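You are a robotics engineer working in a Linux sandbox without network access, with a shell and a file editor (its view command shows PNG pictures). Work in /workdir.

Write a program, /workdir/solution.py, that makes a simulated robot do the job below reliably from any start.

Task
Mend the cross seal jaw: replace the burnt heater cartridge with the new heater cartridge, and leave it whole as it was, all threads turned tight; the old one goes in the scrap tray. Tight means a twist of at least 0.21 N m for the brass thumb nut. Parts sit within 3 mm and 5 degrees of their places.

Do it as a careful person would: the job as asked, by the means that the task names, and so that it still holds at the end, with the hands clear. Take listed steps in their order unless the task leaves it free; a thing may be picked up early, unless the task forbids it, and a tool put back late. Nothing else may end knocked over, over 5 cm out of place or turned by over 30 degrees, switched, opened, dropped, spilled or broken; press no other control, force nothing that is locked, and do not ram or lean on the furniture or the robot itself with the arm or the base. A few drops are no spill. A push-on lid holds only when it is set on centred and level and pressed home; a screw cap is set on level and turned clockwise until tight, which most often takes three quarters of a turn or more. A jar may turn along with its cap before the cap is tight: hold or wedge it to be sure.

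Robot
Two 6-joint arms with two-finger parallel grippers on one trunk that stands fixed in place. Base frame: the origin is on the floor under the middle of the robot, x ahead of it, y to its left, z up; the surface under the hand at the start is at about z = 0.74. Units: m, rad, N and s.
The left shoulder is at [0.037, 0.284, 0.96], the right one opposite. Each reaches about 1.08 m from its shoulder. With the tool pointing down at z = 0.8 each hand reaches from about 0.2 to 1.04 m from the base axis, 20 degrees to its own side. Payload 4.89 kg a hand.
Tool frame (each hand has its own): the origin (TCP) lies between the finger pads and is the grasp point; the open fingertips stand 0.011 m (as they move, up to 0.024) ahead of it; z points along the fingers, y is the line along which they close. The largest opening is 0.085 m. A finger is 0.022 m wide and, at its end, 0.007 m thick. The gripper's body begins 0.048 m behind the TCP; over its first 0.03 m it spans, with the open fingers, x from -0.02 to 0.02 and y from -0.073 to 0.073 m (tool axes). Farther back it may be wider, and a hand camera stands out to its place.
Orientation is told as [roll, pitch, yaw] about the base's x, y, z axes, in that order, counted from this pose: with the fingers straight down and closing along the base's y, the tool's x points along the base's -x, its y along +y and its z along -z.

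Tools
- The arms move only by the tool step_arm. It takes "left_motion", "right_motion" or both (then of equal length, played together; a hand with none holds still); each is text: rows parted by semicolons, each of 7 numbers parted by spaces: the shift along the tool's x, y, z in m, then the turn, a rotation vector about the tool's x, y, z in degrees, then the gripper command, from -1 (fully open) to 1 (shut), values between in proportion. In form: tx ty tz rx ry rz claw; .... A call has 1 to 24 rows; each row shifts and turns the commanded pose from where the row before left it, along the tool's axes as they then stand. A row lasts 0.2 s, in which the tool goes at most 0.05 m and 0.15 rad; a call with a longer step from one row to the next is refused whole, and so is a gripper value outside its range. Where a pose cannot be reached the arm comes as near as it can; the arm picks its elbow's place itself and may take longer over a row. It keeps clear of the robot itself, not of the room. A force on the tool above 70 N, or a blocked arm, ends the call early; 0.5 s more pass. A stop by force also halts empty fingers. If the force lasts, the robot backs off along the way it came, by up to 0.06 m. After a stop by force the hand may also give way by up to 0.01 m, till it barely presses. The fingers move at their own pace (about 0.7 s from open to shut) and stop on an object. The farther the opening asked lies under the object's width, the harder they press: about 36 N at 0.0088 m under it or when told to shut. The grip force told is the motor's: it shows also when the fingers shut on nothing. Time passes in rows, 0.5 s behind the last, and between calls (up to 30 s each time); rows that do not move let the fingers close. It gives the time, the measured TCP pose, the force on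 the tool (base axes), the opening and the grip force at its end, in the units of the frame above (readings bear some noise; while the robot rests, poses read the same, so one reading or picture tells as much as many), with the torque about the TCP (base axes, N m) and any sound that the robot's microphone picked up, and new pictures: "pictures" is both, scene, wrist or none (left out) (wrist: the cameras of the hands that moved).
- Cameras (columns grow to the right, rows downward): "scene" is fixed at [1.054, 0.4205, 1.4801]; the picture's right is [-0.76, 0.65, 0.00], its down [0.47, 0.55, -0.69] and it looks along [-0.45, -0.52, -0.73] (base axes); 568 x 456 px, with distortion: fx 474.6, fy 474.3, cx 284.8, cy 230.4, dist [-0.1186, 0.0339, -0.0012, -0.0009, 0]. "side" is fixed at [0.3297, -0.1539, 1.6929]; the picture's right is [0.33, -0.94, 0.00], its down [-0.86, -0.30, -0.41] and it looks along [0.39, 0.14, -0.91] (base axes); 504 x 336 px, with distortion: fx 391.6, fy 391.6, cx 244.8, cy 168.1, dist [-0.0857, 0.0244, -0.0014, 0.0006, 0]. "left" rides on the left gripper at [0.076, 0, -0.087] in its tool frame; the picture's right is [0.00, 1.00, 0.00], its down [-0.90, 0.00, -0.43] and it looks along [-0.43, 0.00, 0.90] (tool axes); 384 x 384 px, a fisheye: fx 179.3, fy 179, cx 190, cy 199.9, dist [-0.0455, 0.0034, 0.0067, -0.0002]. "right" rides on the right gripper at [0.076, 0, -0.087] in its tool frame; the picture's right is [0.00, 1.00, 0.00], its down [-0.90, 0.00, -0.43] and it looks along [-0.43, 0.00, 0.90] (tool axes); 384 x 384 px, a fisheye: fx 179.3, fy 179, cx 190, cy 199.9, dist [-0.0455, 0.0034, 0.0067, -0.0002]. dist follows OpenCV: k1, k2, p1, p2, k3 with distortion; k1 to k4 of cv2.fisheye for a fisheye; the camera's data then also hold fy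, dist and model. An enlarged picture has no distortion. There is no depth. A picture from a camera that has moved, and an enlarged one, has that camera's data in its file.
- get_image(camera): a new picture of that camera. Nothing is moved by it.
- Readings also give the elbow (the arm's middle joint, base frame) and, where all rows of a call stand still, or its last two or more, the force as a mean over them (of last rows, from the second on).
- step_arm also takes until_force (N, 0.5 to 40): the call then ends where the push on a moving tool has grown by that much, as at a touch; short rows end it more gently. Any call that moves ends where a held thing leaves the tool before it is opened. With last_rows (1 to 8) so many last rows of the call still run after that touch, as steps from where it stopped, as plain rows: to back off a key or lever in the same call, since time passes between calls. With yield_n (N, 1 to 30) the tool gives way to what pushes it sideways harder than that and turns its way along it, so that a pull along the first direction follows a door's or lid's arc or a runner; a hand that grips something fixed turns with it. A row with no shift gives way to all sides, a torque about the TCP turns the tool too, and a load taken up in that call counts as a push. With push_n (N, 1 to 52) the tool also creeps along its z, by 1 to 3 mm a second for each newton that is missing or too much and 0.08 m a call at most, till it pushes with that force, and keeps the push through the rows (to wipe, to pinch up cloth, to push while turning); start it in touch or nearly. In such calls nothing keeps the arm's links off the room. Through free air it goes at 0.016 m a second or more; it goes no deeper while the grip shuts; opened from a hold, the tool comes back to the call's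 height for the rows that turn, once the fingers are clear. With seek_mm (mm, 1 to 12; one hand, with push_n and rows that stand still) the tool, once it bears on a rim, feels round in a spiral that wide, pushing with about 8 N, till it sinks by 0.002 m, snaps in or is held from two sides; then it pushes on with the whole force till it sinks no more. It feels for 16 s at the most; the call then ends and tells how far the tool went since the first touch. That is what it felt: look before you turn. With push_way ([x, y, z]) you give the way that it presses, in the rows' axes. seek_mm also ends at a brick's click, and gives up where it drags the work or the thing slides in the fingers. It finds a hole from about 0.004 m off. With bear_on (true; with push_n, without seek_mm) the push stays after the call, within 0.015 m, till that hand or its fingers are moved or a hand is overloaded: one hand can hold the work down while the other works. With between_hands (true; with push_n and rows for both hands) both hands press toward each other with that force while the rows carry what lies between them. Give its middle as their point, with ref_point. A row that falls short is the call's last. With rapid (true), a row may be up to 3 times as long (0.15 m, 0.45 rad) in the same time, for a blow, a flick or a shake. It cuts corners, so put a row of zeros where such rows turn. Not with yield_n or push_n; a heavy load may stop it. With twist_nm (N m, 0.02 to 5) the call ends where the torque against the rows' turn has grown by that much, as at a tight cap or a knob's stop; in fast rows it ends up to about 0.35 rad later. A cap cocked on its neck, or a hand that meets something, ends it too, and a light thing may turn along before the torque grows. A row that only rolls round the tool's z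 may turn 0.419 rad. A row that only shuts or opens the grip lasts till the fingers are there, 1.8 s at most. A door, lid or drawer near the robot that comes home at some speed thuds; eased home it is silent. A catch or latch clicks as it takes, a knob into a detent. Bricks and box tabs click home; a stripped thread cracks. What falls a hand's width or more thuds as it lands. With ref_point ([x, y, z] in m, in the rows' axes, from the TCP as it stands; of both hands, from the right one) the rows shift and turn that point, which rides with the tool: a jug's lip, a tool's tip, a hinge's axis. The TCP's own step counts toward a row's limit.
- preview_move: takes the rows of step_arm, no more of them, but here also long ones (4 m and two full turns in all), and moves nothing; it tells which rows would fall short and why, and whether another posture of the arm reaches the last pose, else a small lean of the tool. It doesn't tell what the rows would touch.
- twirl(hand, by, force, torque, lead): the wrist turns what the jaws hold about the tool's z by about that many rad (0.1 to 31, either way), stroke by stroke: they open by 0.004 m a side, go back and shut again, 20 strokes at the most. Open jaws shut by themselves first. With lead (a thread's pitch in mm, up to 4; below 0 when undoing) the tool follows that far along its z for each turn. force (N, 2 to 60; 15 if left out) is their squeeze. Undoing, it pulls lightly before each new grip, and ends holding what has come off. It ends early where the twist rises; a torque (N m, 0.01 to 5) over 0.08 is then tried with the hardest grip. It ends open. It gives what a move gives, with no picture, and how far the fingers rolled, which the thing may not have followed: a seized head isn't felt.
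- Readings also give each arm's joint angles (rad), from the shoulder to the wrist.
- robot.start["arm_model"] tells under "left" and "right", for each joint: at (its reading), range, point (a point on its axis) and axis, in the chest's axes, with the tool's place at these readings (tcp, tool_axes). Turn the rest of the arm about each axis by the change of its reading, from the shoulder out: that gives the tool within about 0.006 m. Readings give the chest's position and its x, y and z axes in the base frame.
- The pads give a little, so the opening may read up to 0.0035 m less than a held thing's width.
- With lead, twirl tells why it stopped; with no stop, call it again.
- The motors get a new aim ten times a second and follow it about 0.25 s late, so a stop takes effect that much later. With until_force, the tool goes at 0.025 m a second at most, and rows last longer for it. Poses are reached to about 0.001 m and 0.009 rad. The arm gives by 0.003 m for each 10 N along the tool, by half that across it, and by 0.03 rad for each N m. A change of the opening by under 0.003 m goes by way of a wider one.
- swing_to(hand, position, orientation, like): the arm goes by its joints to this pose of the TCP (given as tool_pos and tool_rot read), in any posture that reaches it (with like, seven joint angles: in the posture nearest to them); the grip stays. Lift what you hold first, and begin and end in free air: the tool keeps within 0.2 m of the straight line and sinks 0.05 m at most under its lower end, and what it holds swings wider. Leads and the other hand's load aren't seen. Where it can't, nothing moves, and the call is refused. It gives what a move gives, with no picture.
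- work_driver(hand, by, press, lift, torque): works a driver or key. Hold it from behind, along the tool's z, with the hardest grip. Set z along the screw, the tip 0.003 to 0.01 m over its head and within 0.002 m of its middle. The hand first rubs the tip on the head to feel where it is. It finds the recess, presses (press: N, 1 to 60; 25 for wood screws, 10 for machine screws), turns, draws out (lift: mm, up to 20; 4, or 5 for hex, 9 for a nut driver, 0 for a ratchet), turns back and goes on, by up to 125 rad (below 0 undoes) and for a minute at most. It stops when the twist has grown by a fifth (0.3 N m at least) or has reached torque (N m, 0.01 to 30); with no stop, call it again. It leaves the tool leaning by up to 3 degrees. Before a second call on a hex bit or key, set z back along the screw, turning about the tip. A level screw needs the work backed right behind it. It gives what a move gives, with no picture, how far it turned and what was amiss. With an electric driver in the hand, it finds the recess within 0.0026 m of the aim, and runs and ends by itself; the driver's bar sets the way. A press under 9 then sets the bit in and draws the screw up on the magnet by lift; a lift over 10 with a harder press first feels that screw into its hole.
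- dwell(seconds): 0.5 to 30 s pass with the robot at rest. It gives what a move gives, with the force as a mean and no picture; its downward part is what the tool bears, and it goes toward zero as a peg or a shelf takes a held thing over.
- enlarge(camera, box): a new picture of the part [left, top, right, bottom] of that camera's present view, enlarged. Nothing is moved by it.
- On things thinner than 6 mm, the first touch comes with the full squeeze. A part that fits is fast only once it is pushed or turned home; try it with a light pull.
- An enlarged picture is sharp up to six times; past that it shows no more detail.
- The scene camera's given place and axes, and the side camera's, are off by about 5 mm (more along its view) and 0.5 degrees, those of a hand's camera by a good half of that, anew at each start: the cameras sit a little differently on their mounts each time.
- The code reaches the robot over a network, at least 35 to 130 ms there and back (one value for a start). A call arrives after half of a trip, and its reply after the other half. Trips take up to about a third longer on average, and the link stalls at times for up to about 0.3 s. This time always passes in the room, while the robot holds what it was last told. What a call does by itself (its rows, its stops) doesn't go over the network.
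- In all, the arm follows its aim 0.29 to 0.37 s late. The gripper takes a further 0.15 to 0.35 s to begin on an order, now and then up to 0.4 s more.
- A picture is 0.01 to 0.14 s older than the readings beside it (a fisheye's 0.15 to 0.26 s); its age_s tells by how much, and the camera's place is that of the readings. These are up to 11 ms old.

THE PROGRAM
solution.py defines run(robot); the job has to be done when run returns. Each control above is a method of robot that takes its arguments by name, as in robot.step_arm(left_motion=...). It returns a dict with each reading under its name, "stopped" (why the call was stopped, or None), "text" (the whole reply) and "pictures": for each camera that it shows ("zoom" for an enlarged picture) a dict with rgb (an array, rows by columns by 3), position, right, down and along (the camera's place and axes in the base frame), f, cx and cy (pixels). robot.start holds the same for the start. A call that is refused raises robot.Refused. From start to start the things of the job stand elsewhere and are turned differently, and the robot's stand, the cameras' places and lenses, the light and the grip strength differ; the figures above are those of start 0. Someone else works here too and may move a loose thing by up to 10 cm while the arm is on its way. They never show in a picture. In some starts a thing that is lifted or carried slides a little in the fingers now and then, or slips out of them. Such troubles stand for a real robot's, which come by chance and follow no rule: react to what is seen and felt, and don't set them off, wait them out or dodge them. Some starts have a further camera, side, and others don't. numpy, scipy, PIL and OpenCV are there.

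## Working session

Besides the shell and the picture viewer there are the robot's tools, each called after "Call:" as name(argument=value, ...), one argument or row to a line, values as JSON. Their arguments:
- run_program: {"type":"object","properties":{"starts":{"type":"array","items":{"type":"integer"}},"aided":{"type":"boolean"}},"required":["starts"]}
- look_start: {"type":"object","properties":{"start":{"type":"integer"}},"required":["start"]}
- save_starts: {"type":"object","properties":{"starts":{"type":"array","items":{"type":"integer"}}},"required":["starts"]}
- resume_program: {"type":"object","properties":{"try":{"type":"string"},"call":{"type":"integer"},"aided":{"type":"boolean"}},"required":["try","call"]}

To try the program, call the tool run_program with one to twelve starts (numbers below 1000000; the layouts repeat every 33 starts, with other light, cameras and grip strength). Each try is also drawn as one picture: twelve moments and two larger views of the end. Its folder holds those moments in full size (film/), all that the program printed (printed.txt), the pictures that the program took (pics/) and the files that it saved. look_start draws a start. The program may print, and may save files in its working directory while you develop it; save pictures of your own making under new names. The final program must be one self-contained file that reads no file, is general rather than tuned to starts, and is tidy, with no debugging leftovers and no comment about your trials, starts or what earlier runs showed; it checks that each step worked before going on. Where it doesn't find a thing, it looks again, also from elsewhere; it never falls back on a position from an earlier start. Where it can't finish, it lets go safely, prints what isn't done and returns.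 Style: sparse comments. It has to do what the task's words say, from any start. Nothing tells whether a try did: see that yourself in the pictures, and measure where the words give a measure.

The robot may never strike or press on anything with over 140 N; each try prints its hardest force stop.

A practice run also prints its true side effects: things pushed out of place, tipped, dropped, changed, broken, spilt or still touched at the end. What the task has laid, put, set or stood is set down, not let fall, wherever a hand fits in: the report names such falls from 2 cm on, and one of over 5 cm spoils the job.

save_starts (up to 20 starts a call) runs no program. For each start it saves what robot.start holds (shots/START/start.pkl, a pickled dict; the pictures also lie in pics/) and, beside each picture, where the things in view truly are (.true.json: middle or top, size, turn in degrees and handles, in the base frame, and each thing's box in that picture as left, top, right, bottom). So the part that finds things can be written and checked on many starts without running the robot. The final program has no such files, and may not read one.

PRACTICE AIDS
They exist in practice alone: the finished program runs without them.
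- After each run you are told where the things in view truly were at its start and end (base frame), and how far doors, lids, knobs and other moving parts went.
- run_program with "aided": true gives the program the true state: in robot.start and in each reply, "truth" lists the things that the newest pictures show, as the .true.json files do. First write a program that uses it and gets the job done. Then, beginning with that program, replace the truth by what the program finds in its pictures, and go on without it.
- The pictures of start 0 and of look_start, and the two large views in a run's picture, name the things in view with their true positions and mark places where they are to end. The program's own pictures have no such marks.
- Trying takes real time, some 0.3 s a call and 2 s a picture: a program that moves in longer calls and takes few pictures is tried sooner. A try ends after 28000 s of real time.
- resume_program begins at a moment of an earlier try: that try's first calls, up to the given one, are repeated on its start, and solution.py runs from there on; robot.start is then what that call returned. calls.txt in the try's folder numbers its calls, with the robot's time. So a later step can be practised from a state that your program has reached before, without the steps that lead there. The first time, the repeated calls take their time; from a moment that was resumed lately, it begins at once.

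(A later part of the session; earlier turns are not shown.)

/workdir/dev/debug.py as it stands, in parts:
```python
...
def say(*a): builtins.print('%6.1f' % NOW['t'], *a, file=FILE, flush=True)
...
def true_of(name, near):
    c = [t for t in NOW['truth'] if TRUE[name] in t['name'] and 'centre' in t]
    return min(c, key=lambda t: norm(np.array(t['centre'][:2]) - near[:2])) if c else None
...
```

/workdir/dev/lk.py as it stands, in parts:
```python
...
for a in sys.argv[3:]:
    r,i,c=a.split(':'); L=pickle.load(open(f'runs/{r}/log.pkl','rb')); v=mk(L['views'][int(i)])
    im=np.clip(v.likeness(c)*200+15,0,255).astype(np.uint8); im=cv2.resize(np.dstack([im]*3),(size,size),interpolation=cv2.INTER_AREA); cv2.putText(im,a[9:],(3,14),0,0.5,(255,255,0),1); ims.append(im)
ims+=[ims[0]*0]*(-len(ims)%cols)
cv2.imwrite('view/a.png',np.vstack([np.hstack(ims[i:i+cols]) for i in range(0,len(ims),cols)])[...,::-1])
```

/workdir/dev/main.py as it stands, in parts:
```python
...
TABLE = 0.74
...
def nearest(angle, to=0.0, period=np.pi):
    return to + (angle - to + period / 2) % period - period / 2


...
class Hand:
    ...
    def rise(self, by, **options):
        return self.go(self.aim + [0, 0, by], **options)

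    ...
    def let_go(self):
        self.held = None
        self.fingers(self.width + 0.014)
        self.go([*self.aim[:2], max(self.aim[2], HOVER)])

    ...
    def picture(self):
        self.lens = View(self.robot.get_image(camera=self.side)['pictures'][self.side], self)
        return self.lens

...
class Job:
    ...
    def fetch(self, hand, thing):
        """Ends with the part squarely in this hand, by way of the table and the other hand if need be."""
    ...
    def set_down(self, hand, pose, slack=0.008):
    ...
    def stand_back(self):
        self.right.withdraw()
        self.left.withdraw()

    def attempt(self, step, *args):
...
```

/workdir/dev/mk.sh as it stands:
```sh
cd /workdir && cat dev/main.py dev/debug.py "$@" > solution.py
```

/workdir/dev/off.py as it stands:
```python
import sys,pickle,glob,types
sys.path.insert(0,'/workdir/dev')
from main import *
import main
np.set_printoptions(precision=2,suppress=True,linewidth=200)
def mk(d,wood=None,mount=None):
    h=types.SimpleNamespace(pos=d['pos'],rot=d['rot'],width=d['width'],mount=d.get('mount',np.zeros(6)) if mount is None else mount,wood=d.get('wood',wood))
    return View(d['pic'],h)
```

Call:
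run_program(
  starts=[0,998,1000,1008,1010,1013],
  aided=true,
)

```text
start 0: the program ran to its end; ended at 193 s after 105 calls; force stops 0; side effects: none; picture: runs/029_start0/film.png
truly, at the start (base frame, m): spare jaw block middle [0.658, 0.058, 0.78], turned -164.0 degrees; new heater cartridge middle [0.725, 0.19, 0.746], turned -22.0 degrees; ribbed crimp bar middle [0.658, 0.058, 0.784], turned -164.0 degrees; ceramic bush middle [0.723, 0.077, 0.798], turned -164.0 degrees; ceramic bush middle [0.592, 0.04, 0.798], turned -164.0 degrees; brass thumb nut middle [0.723, 0.077, 0.814], turned -164.0 degrees; brass thumb nut middle [0.592, 0.04, 0.814], turned -164.0 degrees; scrap tray top [0.795, -0.2, 0.744], turned -90.0 degrees; scrap tray middle [0.795, -0.2, 0.756], turned -90.0 degrees
truly, at the end (base frame, m): spare jaw block middle [0.658, 0.058, 0.78], turned -164.0 degrees; new heater cartridge middle [0.725, 0.19, 0.746], turned -22.0 degrees; ribbed crimp bar middle [0.658, 0.058, 0.784], turned -164.0 degrees; ceramic bush middle [0.723, 0.077, 0.798], turned -164.0 degrees; ceramic bush middle [0.592, 0.04, 0.798], turned -164.0 degrees; brass thumb nut middle [0.723, 0.077, 0.814], turned -164.0 degrees; brass thumb nut middle [0.618, 0.218, 0.748], turned -61.0 degrees; scrap tray top [0.795, -0.2, 0.744], turned -90.0 degrees
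CRASH <run_path>.Lost: the thumb nut slipped out of the fingers

start 998: the program ran to its end; ended at 398 s after 232 calls; force stops 0; side effects: none; picture: runs/029_start998/film.png
truly, at the start (base frame, m): spare jaw block middle [0.633, 0.138, 0.78], turned -74.0 degrees; new heater cartridge middle [0.761, 0.178, 0.746], turned -93.0 degrees; ribbed crimp bar middle [0.633, 0.138, 0.784], turned -74.0 degrees; ceramic bush middle [0.614, 0.203, 0.798], turned -74.0 degrees; ceramic bush middle [0.651, 0.072, 0.798], turned -74.0 degrees; brass thumb nut middle [0.614, 0.203, 0.814], turned -74.0 degrees; brass thumb nut middle [0.651, 0.072, 0.814], turned -74.0 degrees; scrap tray top [0.745, -0.2, 0.744], turned -90.0 degrees; scrap tray middle [0.745, -0.2, 0.756], turned -90.0 degrees
truly, at the end (base frame, m):

start 1000: the program ran to its end; ended at 287 s after 143 calls; force stops 0; side effects: none; picture: runs/029_start1000/film.png
truly, at the start (base frame, m): spare jaw block middle [0.711, 0.092, 0.78], turned -96.0 degrees; new heater cartridge middle [0.832, 0.206, 0.746], turned 44.0 degrees; ribbed crimp bar middle [0.711, 0.092, 0.784], turned -96.0 degrees; ceramic bush middle [0.718, 0.159, 0.798], turned -96.0 degrees; ceramic bush middle [0.704, 0.024, 0.798], turned -96.0 degrees; brass thumb nut middle [0.718, 0.159, 0.814], turned -96.0 degrees; brass thumb nut middle [0.704, 0.024, 0.814], turned -96.0 degrees; scrap tray top [0.845, -0.2, 0.744], turned -90.0 degrees; scrap tray middle [0.845, -0.2, 0.756], turned -90.0 degrees
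truly, at the end (base frame, m): spare jaw block middle [0.711, 0.092, 0.78], turned -96.0 degrees; new heater cartridge middle [0.832, 0.206, 0.746], turned 44.0 degrees; ribbed crimp bar middle [0.711, 0.092, 0.784], turned -96.0 degrees; ceramic bush middle [0.718, 0.159, 0.798], turned -97.0 degrees; ceramic bush middle [0.704, 0.024, 0.798], turned -96.0 degrees; brass thumb nut middle [0.662, 0.25, 0.748], turned 100.0 degrees; brass thumb nut middle [0.174, -0.031, 0.054], turned 147.0 degrees; scrap tray top [0.845, -0.2, 0.744], turned -90.0 degrees
CRASH <run_path>.Lost: the thumb nut slipped out of the fingers

start 1008: the program ran to its end; ended at 169 s after 91 calls; force stops 0; side effects: none; picture: runs/029_start1008/film.png
truly, at the start (base frame, m): spare jaw block middle [0.705, 0.037, 0.78], turned -127.0 degrees; new heater cartridge middle [0.772, 0.215, 0.746], turned 7.0 degrees; ribbed crimp bar middle [0.705, 0.037, 0.784], turned -127.0 degrees; ceramic bush middle [0.746, 0.092, 0.798], turned -127.0 degrees; ceramic bush middle [0.665, -0.017, 0.798], turned -127.0 degrees; brass thumb nut middle [0.746, 0.092, 0.814], turned -127.0 degrees; brass thumb nut middle [0.665, -0.017, 0.814], turned -127.0 degrees; scrap tray top [0.745, -0.25, 0.744], turned -90.0 degrees; scrap tray middle [0.745, -0.25, 0.756], turned -90.0 degrees
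truly, at the end (base frame, m): spare jaw block middle [0.705, 0.037, 0.78], turned -127.0 degrees; new heater cartridge middle [0.772, 0.215, 0.746], turned 7.0 degrees; ribbed crimp bar middle [0.705, 0.037, 0.784], turned -127.0 degrees; ceramic bush middle [0.746, 0.092, 0.798], turned -127.0 degrees; ceramic bush middle [0.665, -0.016, 0.798], turned -127.0 degrees; brass thumb nut middle [0.746, 0.092, 0.814], turned -127.0 degrees; brass thumb nut middle [0.587, -0.099, 0.755], turned -15.0 degrees; scrap tray top [0.745, -0.25, 0.744], turned -90.0 degrees; scrap tray middle [0.745, -0.25, 0.756], turned -90.0 degrees; jaw leaflet middle [1.004, -0.06, 0.873], turned -91.0 degrees
CRASH <run_path>.Lost: the thumb nut slipped out of the fingers

start 1010: the program ran to its end; ended at 417 s after 243 calls; force stops 0; side effects: none; picture: runs/029_start1010/film.png
truly, at the start (base frame, m): spare jaw block middle [0.741, 0.053, 0.78], turned -140.0 degrees; new heater cartridge middle [0.646, 0.212, 0.746], turned -1.0 degrees; ribbed crimp bar middle [0.741, 0.053, 0.784], turned -140.0 degrees; ceramic bush middle [0.792, 0.097, 0.798], turned -140.0 degrees; ceramic bush middle [0.689, 0.009, 0.798], turned -140.0 degrees; brass thumb nut middle [0.792, 0.097, 0.814], turned -140.0 degrees; brass thumb nut middle [0.689, 0.009, 0.814], turned -140.0 degrees; scrap tray top [0.718, -0.17, 0.744], turned 11.0 degrees; scrap tray middle [0.718, -0.17, 0.756], turned 11.0 degrees
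truly, at the end (base frame, m): spare jaw block middle [0.741, 0.053, 0.78], turned -140.0 degrees; new heater cartridge middle [0.646, 0.212, 0.746], turned -1.0 degrees; ribbed crimp bar middle [0.645, -0.098, 0.757], turned -153.0 degrees; ceramic bush middle [0.83, 0.306, 0.75], turned -97.0 degrees; ceramic bush middle [0.727, -0.043, 0.75], turned -134.0 degrees; brass thumb nut middle [0.681, 0.163, 0.748], turned 14.0 degrees; brass thumb nut middle [0.65, -0.031, 0.755], turned 179.0 degrees; burnt heater cartridge middle [0.741, 0.053, 0.778], turned -140.0 degrees; scrap tray top [0.719, -0.174, 0.744], turned 10.0 degrees; scrap tray middle [0.719, -0.174, 0.756], turned 10.0 degrees

start 1013: the program ran to its end; ended at 351 s after 191 calls; force stops 0; side effects: jaw leaflet is still touched; picture: runs/029_start1013/film.png
truly, at the start (base frame, m): spare jaw block middle [0.728, 0.046, 0.78], turned -112.0 degrees; new heater cartridge middle [0.69, 0.255, 0.746], turned -131.0 degrees; ribbed crimp bar middle [0.728, 0.046, 0.784], turned -112.0 degrees; ceramic bush middle [0.754, 0.109, 0.798], turned -112.0 degrees; ceramic bush middle [0.703, -0.017, 0.798], turned -112.0 degrees; brass thumb nut middle [0.754, 0.109, 0.814], turned -112.0 degrees; brass thumb nut middle [0.703, -0.017, 0.814], turned -112.0 degrees; scrap tray top [0.745, -0.2, 0.744], turned -90.0 degrees; scrap tray middle [0.745, -0.2, 0.756], turned -90.0 degrees
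truly, at the end (base frame, m): spare jaw block middle [0.728, 0.046, 0.78], turned -112.0 degrees; new heater cartridge middle [0.69, 0.255, 0.746], turned -131.0 degrees; ribbed crimp bar middle [0.728, 0.046, 0.784], turned -112.0 degrees; ceramic bush middle [0.873, 0.08, 0.748], turned 145.0 degrees; ceramic bush middle [0.741, -0.016, 0.762], turned -112.0 degrees; brass thumb nut middle [0.625, 0.159, 0.748], turned -14.0 degrees; brass thumb nut middle [0.776, -0.054, 0.748], turned -24.0 degrees; scrap tray top [0.745, -0.2, 0.744], turned -90.0 degrees; jaw leaflet middle [0.983, 0.095, 0.873], turned -75.0 degrees; scrap tray middle [0.745, -0.2, 0.756], turned -90.0 degrees
CRASH <run_path>.Retry: the fingers met something on the way to the ceramic bush
```

```bash
cd /workdir; for f in runs/029*/log.txt; do echo "# $f"; grep "DROP\|STOP\|SOUND\|Error\|Lost\|Retry" $f | cut -c1-170; done; tail -22 runs/029_start0/log.txt | cut -c1-170
```

```text
# runs/029_start0/log.txt
 148.2 DROP thumb nut 0 moved 176 z 8 tilt 0 yaw -61.0 jaw xy [  5.6 170. ] view 16
 175.9 DROP thumb nut 1 moved 10 z 8 tilt 0 yaw -62.0 jaw xy [  8.1 164.1] view 18
 191.4    STOP stopped in row 5 (left hand): the held thing left the tool; the commanded pose is now the measured one
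    raise Lost(thing, 'slipped out of the fingers')
<run_path>.Lost: the thumb nut slipped out of the fingers
# runs/029_start1000/log.txt
 154.1 DROP thumb nut 0 moved 519 z -686 tilt 180 yaw 147.0 jaw xy [-177.7  521.3] view 16
 269.1 DROP thumb nut 0 moved 88 z 8 tilt 0 yaw 97.0 jaw xy [150.2  70.3] view 21
 285.7    STOP stopped in row 5 (left hand): the held thing left the tool; the commanded pose is now the measured one
    raise Lost(thing, 'slipped out of the fingers')
<run_path>.Lost: the thumb nut slipped out of the fingers
# runs/029_start1008/log.txt
 151.4 DROP thumb nut 0 moved 129 z 8 tilt 0 yaw -14.0 jaw xy [-213.     0.2] view 16
    raise Lost(thing, 'slipped out of the fingers')
<run_path>.Lost: the thumb nut slipped out of the fingers
# runs/029_start1010/log.txt
 150.1 DROP thumb nut 0 moved 27 z 15 tilt 146 yaw 179.0 jaw xy [-123.5   -6. ] view 16
 260.1 DROP thumb nut 0 moved 110 z 8 tilt 180 yaw 14.0 jaw xy [ 26.  122.4] view 21
 297.8 DROP ceramic bush 0 moved 1 z 22 tilt 0 yaw -139.0 jaw xy [-66.3 -38.7] view 26
 334.6 DROP ceramic bush 0 moved 204 z 10 tilt 90 yaw -97.0 jaw xy [231.9 135.4] view 31
 373.9 DROP crimp bar 0 moved 98 z 8 tilt 0 yaw -135.0 jaw xy [  -9.7 -102.2] view 36
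 402.2 DROP crimp bar 1 moved 30 z 17 tilt 90 yaw -153.0 jaw xy [-170.5  -53.7] view 38
# runs/029_start1013/log.txt
 154.2 DROP thumb nut 0 moved 66 z 8 tilt 180 yaw -24.0 jaw xy [-75.3 -82.2] view 16
 264.1 DROP thumb nut 0 moved 121 z 8 tilt 180 yaw -14.0 jaw xy [ 65.8 138.2] view 21
 302.4 DROP ceramic bush 0 moved 1 z 22 tilt 0 yaw -112.0 jaw xy [-53.3 -35.4] view 26
 339.4 DROP ceramic bush 0 moved 114 z 8 tilt 180 yaw 145.0 jaw xy [  86.3 -121. ] view 31
    raise Retry('the fingers met something on the way to the %s' % thing.name)
<run_path>.Retry: the fingers met something on the way to the ceramic bush
# runs/029_start998/log.txt
 148.2 DROP thumb nut 0 moved 44 z 61 tilt 180 yaw -71.0 jaw xy [-13.8  -6.8] view 16
 266.8 DROP thumb nut 0 moved 69 z 8 tilt 0 yaw 149.0 jaw xy [158.1 -25.9] view 21
 290.0 DROP thumb nut 1 moved 66 z 8 tilt 180 yaw 151.0 jaw xy [217.  -75.5] view 23
 325.8 DROP ceramic bush 0 moved 99 z 10 tilt 90 yaw -35.0 jaw xy [ -63.9 -128.8] view 28
 361.1 DROP ceramic bush 0 moved 20 z 24 tilt 90 yaw -88.0 jaw xy [96.1  8. ] view 33
 396.0 DROP crimp bar 0 unseen
    if self.pick(taker, thing):
       ~~~~~~~~~^^^^^^^^^^^^^^
  File "solution.py", line 789, in pick
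    self.lift(hand, thing)
    ~~~~~~~~~^^^^^^^^^^^^^
  File "solution.py", line 1085, in g
    r = f(*a, **k); after(r, *a, **k); return r
  File "solution.py", line 723, in lift
    self.hoist(hand, thing.fitted or thing.askew)
    ~~~~~~~~~~^^^^^^^^^^^^^^^^^^^^^^^^^^^^^^^^^^^
  File "solution.py", line 719, in hoist
    hand.go([*hand.aim[:2], HOVER], step=0.025)
    ~~~~~~~^^^^^^^^^^^^^^^^^^^^^^^^^^^^^^^^^^^^
  File "solution.py", line 1122, in go
    r = _go(hand, *a, **k)
  File "solution.py", line 387, in go
    self.check_held()
    ~~~~~~~~~~~~~~~^^
  File "solution.py", line 448, in check_held
    raise Lost(thing, 'slipped out of the fingers')
<run_path>.Lost: the thumb nut slipped out of the fingers
```

```bash
cd /workdir; for s in 0 1000 1008; do echo "# $s"; grep -v "^  *File\|^    " runs/029_start$s/log.txt | tail -14 | cut -c1-170; done; echo; grep -h "shut left\|lifted thumb" runs/028*/log.txt | grep -A1 " 0.02[89]\| 0.030" | grep -v "^--" | cut -c1-130 | head -40
```

```text
# 0
  52.0  see v14 jaw (0.657 0.059 15) q 0.99 moved 0.4 err [0.3 1.2] -0.0 tilt 0 
 135.2  fast False
 137.1  lifted thumb nut w 0.0288 off [ 0.7 -0.  25.8] in hand [-0.4 -0.1 17.8] tilt 0
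 148.2 DROP thumb nut 0 moved 176 z 8 tilt 0 yaw -61.0 jaw xy [  5.6 170. ] view 16
 152.6  see v16 thumb nut (0.617 0.224 -60) q 1.00 moved 0.6 err [-0.4  0.4] 0.0 tilt 0 
 163.9  shut left [616.3 224.1 766.3] 0.0298 [-0.2 -0.   0. ]
 165.7  lifted thumb nut w 0.0298 off [-0.4  0.  26.3] in hand [-0.6 -0.6 17.9] tilt 0
 175.9 DROP thumb nut 1 moved 10 z 8 tilt 0 yaw -62.0 jaw xy [  8.1 164.1] view 18
 179.9  see v18 thumb nut (0.620 0.219 -61) q 1.00 moved 0.4 err [0.3 0.3] 0.0 tilt 0 
 189.5  shut left [620.  220.  765.9] 0.0299 [ 0.1 -0.2  0. ]
 191.4    STOP stopped in row 5 (left hand): the held thing left the tool; the commanded pose is now the measured one
 192.9 Traceback (most recent call last):
<run_path>.Lost: the thumb nut slipped out of the fingers

# 1000
  57.6  see v14 jaw (0.711 0.092 84) q 0.99 moved 0.6 err [-0.1  0.2] 0.1 tilt 0 
 140.9  fast False
 142.8  lifted thumb nut w 0.0296 off [ 0.2 -0.  27.1] in hand [ 0.3 -0.1 17.7] tilt 0
 154.1 DROP thumb nut 0 moved 519 z -686 tilt 180 yaw 147.0 jaw xy [-177.7  521.3] view 16
 171.7  see v19 jaw (0.711 0.091 84) q 0.98 moved 1.0  
 256.0  fast False
 257.9  lifted thumb nut w 0.0293 off [-0.4  0.  26.2] in hand [-0.2  0.3 17.5] tilt 0
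 269.1 DROP thumb nut 0 moved 88 z 8 tilt 0 yaw 97.0 jaw xy [150.2  70.3] view 21
 273.4  see v21 thumb nut (0.658 0.248 -82) q 0.99 moved 0.7  
 283.6  shut left [656.7 247.9 765.4] 0.0299 [ 0.  -0.3  0.5]
 285.7    STOP stopped in row 5 (left hand): the held thing left the tool; the commanded pose is now the measured one
 287.3 Traceback (most recent call last):
<run_path>.Lost: the thumb nut slipped out of the fingers

# 1008
  13.5  see v2 jaw (0.705 0.037 53) q 0.99 moved 3.8 err [-0.5  0.1] 0.2 tilt 0 
  15.4  see v3 jaw (0.705 0.037 53) q 1.00 moved 0.3 err [-0.3 -0.1] 0.2 tilt 0 
  37.5 mount [-1.1  1.2  1.3] [5.9 0.3 1.1] q 0.97
  49.0  see v12 new cartridge (0.773 0.216 6) q 1.00 moved 1.8 err [-1.5  0.5] -0.4 tilt 0 
  50.9  see v13 new cartridge (0.773 0.216 6) q 1.00 moved 0.3 err [-1.2  0.6] -0.5 tilt 0 
  55.4  see v14 jaw (0.706 0.038 53) q 0.99 moved 0.6 err [-1.6  0. ] 0.1 tilt 0 
 138.5  fast False
 140.3  lifted thumb nut w 0.0303 off [-0.1 -0.  24.9] in hand [-0.4 -0.4 17.4] tilt 0
 151.4 DROP thumb nut 0 moved 129 z 8 tilt 0 yaw -14.0 jaw xy [-213.     0.2] view 16
 154.1  see v16 thumb nut (0.579 -0.132 -13) q 1.00 moved 0.6 err [-0.5  0.4] 0.0 tilt 0 
 165.4  shut left [ 577.9 -131.2  766.5] 0.0301 [-0.1 -0.   0.1]
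 168.7 Traceback (most recent call last):
<run_path>.Lost: the thumb nut slipped out of the fingers


 159.7  lifted thumb nut w 0.0294 off [-0.  -0.  26.7] in hand [ 0.1 -0.  18.5] tilt 0
 261.0  lifted thumb nut w 0.0295 off [-0.4  0.  26.7] in hand [-1.6 -0.3 17.7] tilt 0
 446.6  shut left [833.4 205.6 765.3] 0.0122 [ 0.1 -0.1 -0.1]
 598.0  shut left [598.8  38.5 765.6] 0.0294 [ 0.1 -0.1 -0.1]
 599.7  lifted thumb nut w 0.0294 off [-0.2 -0.  25.6] in hand [-0.8  0.  17. ] tilt 1
 727.4  shut left [734.8 259.9 765.6] 0.0294 [0.1 0.1 0.2]
 729.1  lifted thumb nut w 0.0294 off [-0.3 -0.  25.6] in hand [-1.2 -0.5 17.1] tilt 1
 185.4  lifted thumb nut w 0.0299 off [ 0.3 -0.  26.9] in hand [ 0.5 -0.  18.3] tilt 0
 289.4  lifted thumb nut w 0.0286 off [-0.2  0.  26.9] in hand [-0.4  0.5 18.3] tilt 0
 470.6  shut left [769.1 117.3 765.3] 0.0125 [-0.2  0.2  0. ]
 687.4  shut left [744.6   8.7 766.4] 0.0301 [0.  0.1 0. ]
 689.2  lifted thumb nut w 0.0301 off [ 0.2 -0.  26.4] in hand [-0.5  0.3 18.1] tilt 1
 816.7  shut left [850.6 254.6 766. ] 0.0287 [ 0.1  0.  -0.1]
 818.5  lifted thumb nut w 0.0287 off [ 0.2  0.  26. ] in hand [ 0.1 -0.  17.5] tilt 1
 162.4  lifted thumb nut w 0.0298 off [ 0.4 -0.  26.2] in hand [ 0.7  0.  18.6] tilt 0
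 263.2  lifted thumb nut w 0.0299 off [ 0.3 -0.  25.8] in hand [-1.5 -0.  18. ] tilt 0
 448.9  shut left [933.3 238.3 766.4] 0.0126 [-0.1 -0.1  0.2]
 602.3  shut left [668.4 -41.6 766. ] 0.0296 [-0.2 -0.1  0.4]
 604.1  lifted thumb nut w 0.0296 off [-0.5 -0.  26. ] in hand [-1.2  0.1 17.6] tilt 0
 729.5  shut left [676.3  95.  766. ] 0.0292 [-0.1  0.2  0.3]
 731.3  lifted thumb nut w 0.0292 off [ 1.  0. 26.] in hand [ 0.7 -0.2 17.6] tilt 1
 155.5  lifted thumb nut w 0.03 off [-0.3 -0.  27. ] in hand [ 0.1  0.2 17.8] tilt 0
 257.5  lifted thumb nut w 0.0294 off [-0.2 -0.  26. ] in hand [ 0.3  0.3 16.8] tilt 1
 430.3  shut left [773.9 216.1 764.5] 0.0122 [-0.1  0.2  0.1]
 586.1  shut left [600.  -94.9 766.2] 0.0299 [-0.1  0.1 -0.1]
 587.8  lifted thumb nut w 0.0299 off [-0.5  0.  26.2] in hand [ 0.   0.2 17.1] tilt 1
 710.9  shut left [670.  164.  766.4] 0.0293 [-0.1  0.1 -0.1]
 712.7  lifted thumb nut w 0.0293 off [-0.2 -0.  26.4] in hand [ 0.8 -0.5 18. ] tilt 1
 147.4  lifted thumb nut w 0.0292 off [ 0.  -0.  26.4] in hand [-0.2  0.3 17.9] tilt 0
 246.9  lifted thumb nut w 0.0297 off [ 0.4  0.  26. ] in hand [-0.4  0.6 17.5] tilt 0
 424.1  shut left [646.3 214.2 765.1] 0.0124 [ 0.  -0.1  0.1]
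 633.6  shut left [603.5 -49.9 765.2] 0.0292 [-0.1 -0.   0.1]
 635.3  lifted thumb nut w 0.0292 off [-0.5 -0.  25.2] in hand [-0.8  0.4 17.1] tilt 1
 757.9  shut left [762.3 209.6 765.7] 0.0293 [-0.  -0.2  0.4]
 759.5  lifted thumb nut w 0.0293 off [-1.2 -0.  25.7] in hand [-1.2  0.8 17.7] tilt 0
 151.5  lifted thumb nut w 0.0299 off [-0.1 -0.  26.5] in hand [ 0.1  0.3 18.5] tilt 0
 250.5  lifted thumb nut w 0.0289 off [ 0.9  0.  26.3] in hand [ 0.4 -0.2 17.6] tilt 0
 423.0  shut left [913.6 105.5 766.4] 0.0126 [-0.2 -0.  -0.1]
 600.8  shut left [559.1 180.4 766.2] 0.0297 [-0.1  0.2  0. ]
 602.5  lifted thumb nut w 0.0297 off [-0.3 -0.  26.2] in hand [ 0.3  0.4 17.5] tilt 0
```

```bash
cd /workdir; grep -B3 slipped runs/026_start997/log.txt | cut -c1-150; grep -B6 slipped runs/026_start997/log.txt | grep "shut\|see"; cat > dev/x_cycle.py <<'E'

def _run(robot):
    job = Job(robot); h = job.left
    job.attempt(job.survey)
    thing = job.nuts[0]
    job.attempt(job.take_off, thing)
    for k in range(16):
        h.picture(); t = true_of(thing.name, thing.pose)
        if t['tilt'] > 5: say('tumbled', t); break
        thing.pose = np.r_[t['centre'][:2], TABLE, nearest(np.radians(t['yaw'] + (0, 15, 0, 22)[k % 4]))]
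        try:
            job.fetch(h, thing); w = h.width
            h.rise(0.0, rest=8)
            job.set_down(h, np.r_[thing.pose[:3], h.yaw])
            say('CYCLE', k, 'ok', w)
        except Retry as e:
            say('CYCLE', k, e, h.grasped); h.let_go()
    job.stand_back()
E
sh dev/mk.sh dev/x_cycle.py
```

```text
 621.2    STOP stopped in row 5 (left hand): the held thing left the tool; the commanded pose is now the measured one
 622.8    MOVED ceramic bush [883.  63. 798.] -83.0 -> [868. 199. 798.] -83.0 tilt 0 hand at 124 mm step_arm
 622.8    MOVED ceramic bush [868. 199. 798.] -83.0 -> [883.  63. 798.] -83.0 tilt 0 hand at 248 mm step_arm
 622.8 PRINT the thumb nut slipped out of the fingers; trying again
```

Call:
run_program(
  starts=[0,998,1000,1008],
  aided=true,
)

```text
start 0: the program ran to its end; ended at 577 s after 387 calls; force stops 0; side effects: none; picture: runs/030_start0/film.png
truly, at the start (base frame, m): spare jaw block middle [0.658, 0.058, 0.78], turned -164.0 degrees; new heater cartridge middle [0.725, 0.19, 0.746], turned -22.0 degrees; ribbed crimp bar middle [0.658, 0.058, 0.784], turned -164.0 degrees; ceramic bush middle [0.723, 0.077, 0.798], turned -164.0 degrees; ceramic bush middle [0.592, 0.04, 0.798], turned -164.0 degrees; brass thumb nut middle [0.723, 0.077, 0.814], turned -164.0 degrees; brass thumb nut middle [0.592, 0.04, 0.814], turned -164.0 degrees; scrap tray top [0.795, -0.2, 0.744], turned -90.0 degrees; scrap tray middle [0.795, -0.2, 0.756], turned -90.0 degrees
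truly, at the end (base frame, m): spare jaw block middle [0.658, 0.058, 0.78], turned -164.0 degrees; new heater cartridge middle [0.725, 0.19, 0.746], turned -22.0 degrees; ribbed crimp bar middle [0.658, 0.058, 0.784], turned -164.0 degrees; ceramic bush middle [0.723, 0.077, 0.798], turned -164.0 degrees; ceramic bush middle [0.592, 0.04, 0.798], turned -164.0 degrees; brass thumb nut middle [0.723, 0.077, 0.814], turned -164.0 degrees; brass thumb nut middle [0.489, 0.027, 0.748], turned -21.0 degrees; scrap tray top [0.795, -0.2, 0.744], turned -90.0 degrees

start 998: the program ran to its end; ended at 541 s after 396 calls; force stops 0; side effects: none; picture: runs/030_start998/film.png
truly, at the start (base frame, m): spare jaw block middle [0.633, 0.138, 0.78], turned -74.0 degrees; new heater cartridge middle [0.761, 0.178, 0.746], turned -93.0 degrees; ribbed crimp bar middle [0.633, 0.138, 0.784], turned -74.0 degrees; ceramic bush middle [0.614, 0.203, 0.798], turned -74.0 degrees; ceramic bush middle [0.651, 0.072, 0.798], turned -74.0 degrees; brass thumb nut middle [0.614, 0.203, 0.814], turned -74.0 degrees; brass thumb nut middle [0.651, 0.072, 0.814], turned -74.0 degrees; scrap tray top [0.745, -0.2, 0.744], turned -90.0 degrees; scrap tray middle [0.745, -0.2, 0.756], turned -90.0 degrees
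truly, at the end (base frame, m): spare jaw block middle [0.633, 0.138, 0.78], turned -74.0 degrees; new heater cartridge middle [0.761, 0.178, 0.746], turned -93.0 degrees; ribbed crimp bar middle [0.633, 0.138, 0.784], turned -74.0 degrees; ceramic bush middle [0.614, 0.203, 0.798], turned -74.0 degrees; ceramic bush middle [0.651, 0.072, 0.798], turned -74.0 degrees; brass thumb nut middle [0.578, 0.3, 0.748], turned 43.0 degrees; brass thumb nut middle [0.651, 0.072, 0.814], turned -74.0 degrees; scrap tray top [0.745, -0.2, 0.744], turned -90.0 degrees; scrap tray middle [0.745, -0.2, 0.756], turned -90.0 degrees

start 1000: the program ran to its end; ended at 186 s after 103 calls; force stops 0; side effects: none; picture: runs/030_start1000/film.png
truly, at the start (base frame, m): spare jaw block middle [0.711, 0.092, 0.78], turned -96.0 degrees; new heater cartridge middle [0.832, 0.206, 0.746], turned 44.0 degrees; ribbed crimp bar middle [0.711, 0.092, 0.784], turned -96.0 degrees; ceramic bush middle [0.718, 0.159, 0.798], turned -96.0 degrees; ceramic bush middle [0.704, 0.024, 0.798], turned -96.0 degrees; brass thumb nut middle [0.718, 0.159, 0.814], turned -96.0 degrees; brass thumb nut middle [0.704, 0.024, 0.814], turned -96.0 degrees; scrap tray top [0.845, -0.2, 0.744], turned -90.0 degrees; scrap tray middle [0.845, -0.2, 0.756], turned -90.0 degrees
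truly, at the end (base frame, m): spare jaw block middle [0.711, 0.092, 0.78], turned -96.0 degrees; new heater cartridge middle [0.832, 0.206, 0.746], turned 44.0 degrees; ribbed crimp bar middle [0.711, 0.092, 0.784], turned -96.0 degrees; ceramic bush middle [0.718, 0.159, 0.798], turned -96.0 degrees; ceramic bush middle [0.704, 0.024, 0.798], turned -96.0 degrees; brass thumb nut middle [0.718, 0.159, 0.814], turned -96.0 degrees; brass thumb nut middle [0.723, -0.045, 0.748], turned -83.0 degrees; scrap tray top [0.845, -0.2, 0.744], turned -90.0 degrees

start 1008: the program ran to its end; ended at 578 s after 396 calls; force stops 0; side effects: none; picture: runs/030_start1008/film.png
truly, at the start (base frame, m): spare jaw block middle [0.705, 0.037, 0.78], turned -127.0 degrees; new heater cartridge middle [0.772, 0.215, 0.746], turned 7.0 degrees; ribbed crimp bar middle [0.705, 0.037, 0.784], turned -127.0 degrees; ceramic bush middle [0.746, 0.092, 0.798], turned -127.0 degrees; ceramic bush middle [0.665, -0.017, 0.798], turned -127.0 degrees; brass thumb nut middle [0.746, 0.092, 0.814], turned -127.0 degrees; brass thumb nut middle [0.665, -0.017, 0.814], turned -127.0 degrees; scrap tray top [0.745, -0.25, 0.744], turned -90.0 degrees; scrap tray middle [0.745, -0.25, 0.756], turned -90.0 degrees
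truly, at the end (base frame, m): spare jaw block middle [0.705, 0.037, 0.78], turned -127.0 degrees; new heater cartridge middle [0.772, 0.215, 0.746], turned 7.0 degrees; ribbed crimp bar middle [0.705, 0.037, 0.784], turned -127.0 degrees; ceramic bush middle [0.746, 0.092, 0.798], turned -127.0 degrees; ceramic bush middle [0.665, -0.017, 0.798], turned -127.0 degrees; brass thumb nut middle [0.746, 0.092, 0.814], turned -127.0 degrees; brass thumb nut middle [0.596, -0.096, 0.748], turned 2.0 degrees; scrap tray top [0.745, -0.25, 0.744], turned -90.0 degrees; scrap tray middle [0.745, -0.25, 0.756], turned -90.0 degrees
```

```bash
cd /workdir; for f in runs/030*/log.txt; do echo "# $f"; grep "CYCLE\|tumbled\|PRINT\|SLID" $f | cut -c1-120 | sed 's/CYCLE//' | tr '\n' ';' ; echo; done
```

```text
# runs/030_start0/log.txt
 178.3  0 ok 0.03; 202.8  1 ok 0.0288; 230.7  2 ok 0.0298; 256.9  3 ok 0.0293; 283.5  4 ok 0.03; 309.8  5 ok 0.0288; 335.4  6 ok 0.0301; 361.2  7 ok 0.0297; 386.1  8 ok 0.03; 412.4  9 ok 0.0293; 439.0  10 ok 0.0301; 467.3  11 ok 0.0294; 494.2  12 ok 0.0299; 522.1  13 ok 0.0287; 547.7  14 ok 0.0302; 567.9    SLID thumb nut [-0.9  0.3 17.6] -> [-0.5 -0.2 54.8] tilt 0 w 0.0296; 570.6  15 the thumb nut slipped out of the fingers 0.0294;
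# runs/030_start1000/log.txt
 178.6  0 the thumb nut slipped out of the fingers 0.0303; 181.1 tumbled {'name': 'brass thumb nut', 'centre': [0.723, -0.045, 0.748], 'size': [0.03, 0.03, 0.017], 'yaw': -83.0, ;
# runs/030_start1008/log.txt
 178.7  0 ok 0.0299; 202.9  1 ok 0.0289; 227.8  2 ok 0.03; 254.1  3 ok 0.0296; 281.5  4 ok 0.0301; 307.1  5 ok 0.0287; 333.1  6 ok 0.0301; 361.0  7 ok 0.0296; 386.5  8 ok 0.0304; 413.0  9 ok 0.0287; 439.3  10 ok 0.0303; 464.7  11 ok 0.0295; 491.6  12 ok 0.0302; 518.5  13 ok 0.0287; 545.2  14 ok 0.0301; 573.4  15 ok 0.0295;
# runs/030_start998/log.txt
 172.9  0 ok 0.03; 194.6    SLID thumb nut [-0.2 -0.4 17.3] -> [ 0.1 -0.4 14.7] tilt 0 w 0.0285; 198.2  1 ok 0.0285; 222.6  2 ok 0.0298; 249.2  3 ok 0.0295; 273.4  4 ok 0.0301; 297.1  5 ok 0.0287; 322.8  6 ok 0.0302; 348.2  7 ok 0.0296; 365.0  8 the thumb nut slipped out of the fingers 0.0301; 391.8  9 ok 0.0289; 416.7  10 ok 0.03; 440.6  11 ok 0.0296; 465.0  12 ok 0.0301; 489.0  13 ok 0.0286; 512.7  14 ok 0.0298; 536.9  15 ok 0.0299;
```

```bash
cd /workdir; cat > dev/ms.py <<'E'
# ms.py size cols run:view ...  plain contact sheet over several runs
from off import *
size,cols=int(sys.argv[1]),int(sys.argv[2]); ims=[]; C={}
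for a in sys.argv[3:]:
    r,i=a.split(':'); L=C.setdefault(r,pickle.load(open(glob.glob(f'runs/{r}/log.pkl')[0],'rb')))
    for j in i.split(','):
        im=cv2.resize(L['views'][int(j)]['pic']['rgb'],(size,size),interpolation=cv2.INTER_AREA); cv2.putText(im,r[9:]+':'+j,(3,14),0,0.5,(255,255,0),1); ims.append(im)
ims+=[ims[0]*0]*(-len(ims)%cols)
cv2.imwrite('view/a.png',np.vstack([np.hstack(ims[i:i+cols]) for i in range(0,len(ims),cols)])[...,::-1])
E
python3 dev/ms.py 220 6 029_start0:16,18 029_start1010:16,18,21,23,26,28,31,32,33,36,38,39,40 029_start1013:16,18 029_start998:16,23,28,29,30,33,35
```

```text
(no output)
```

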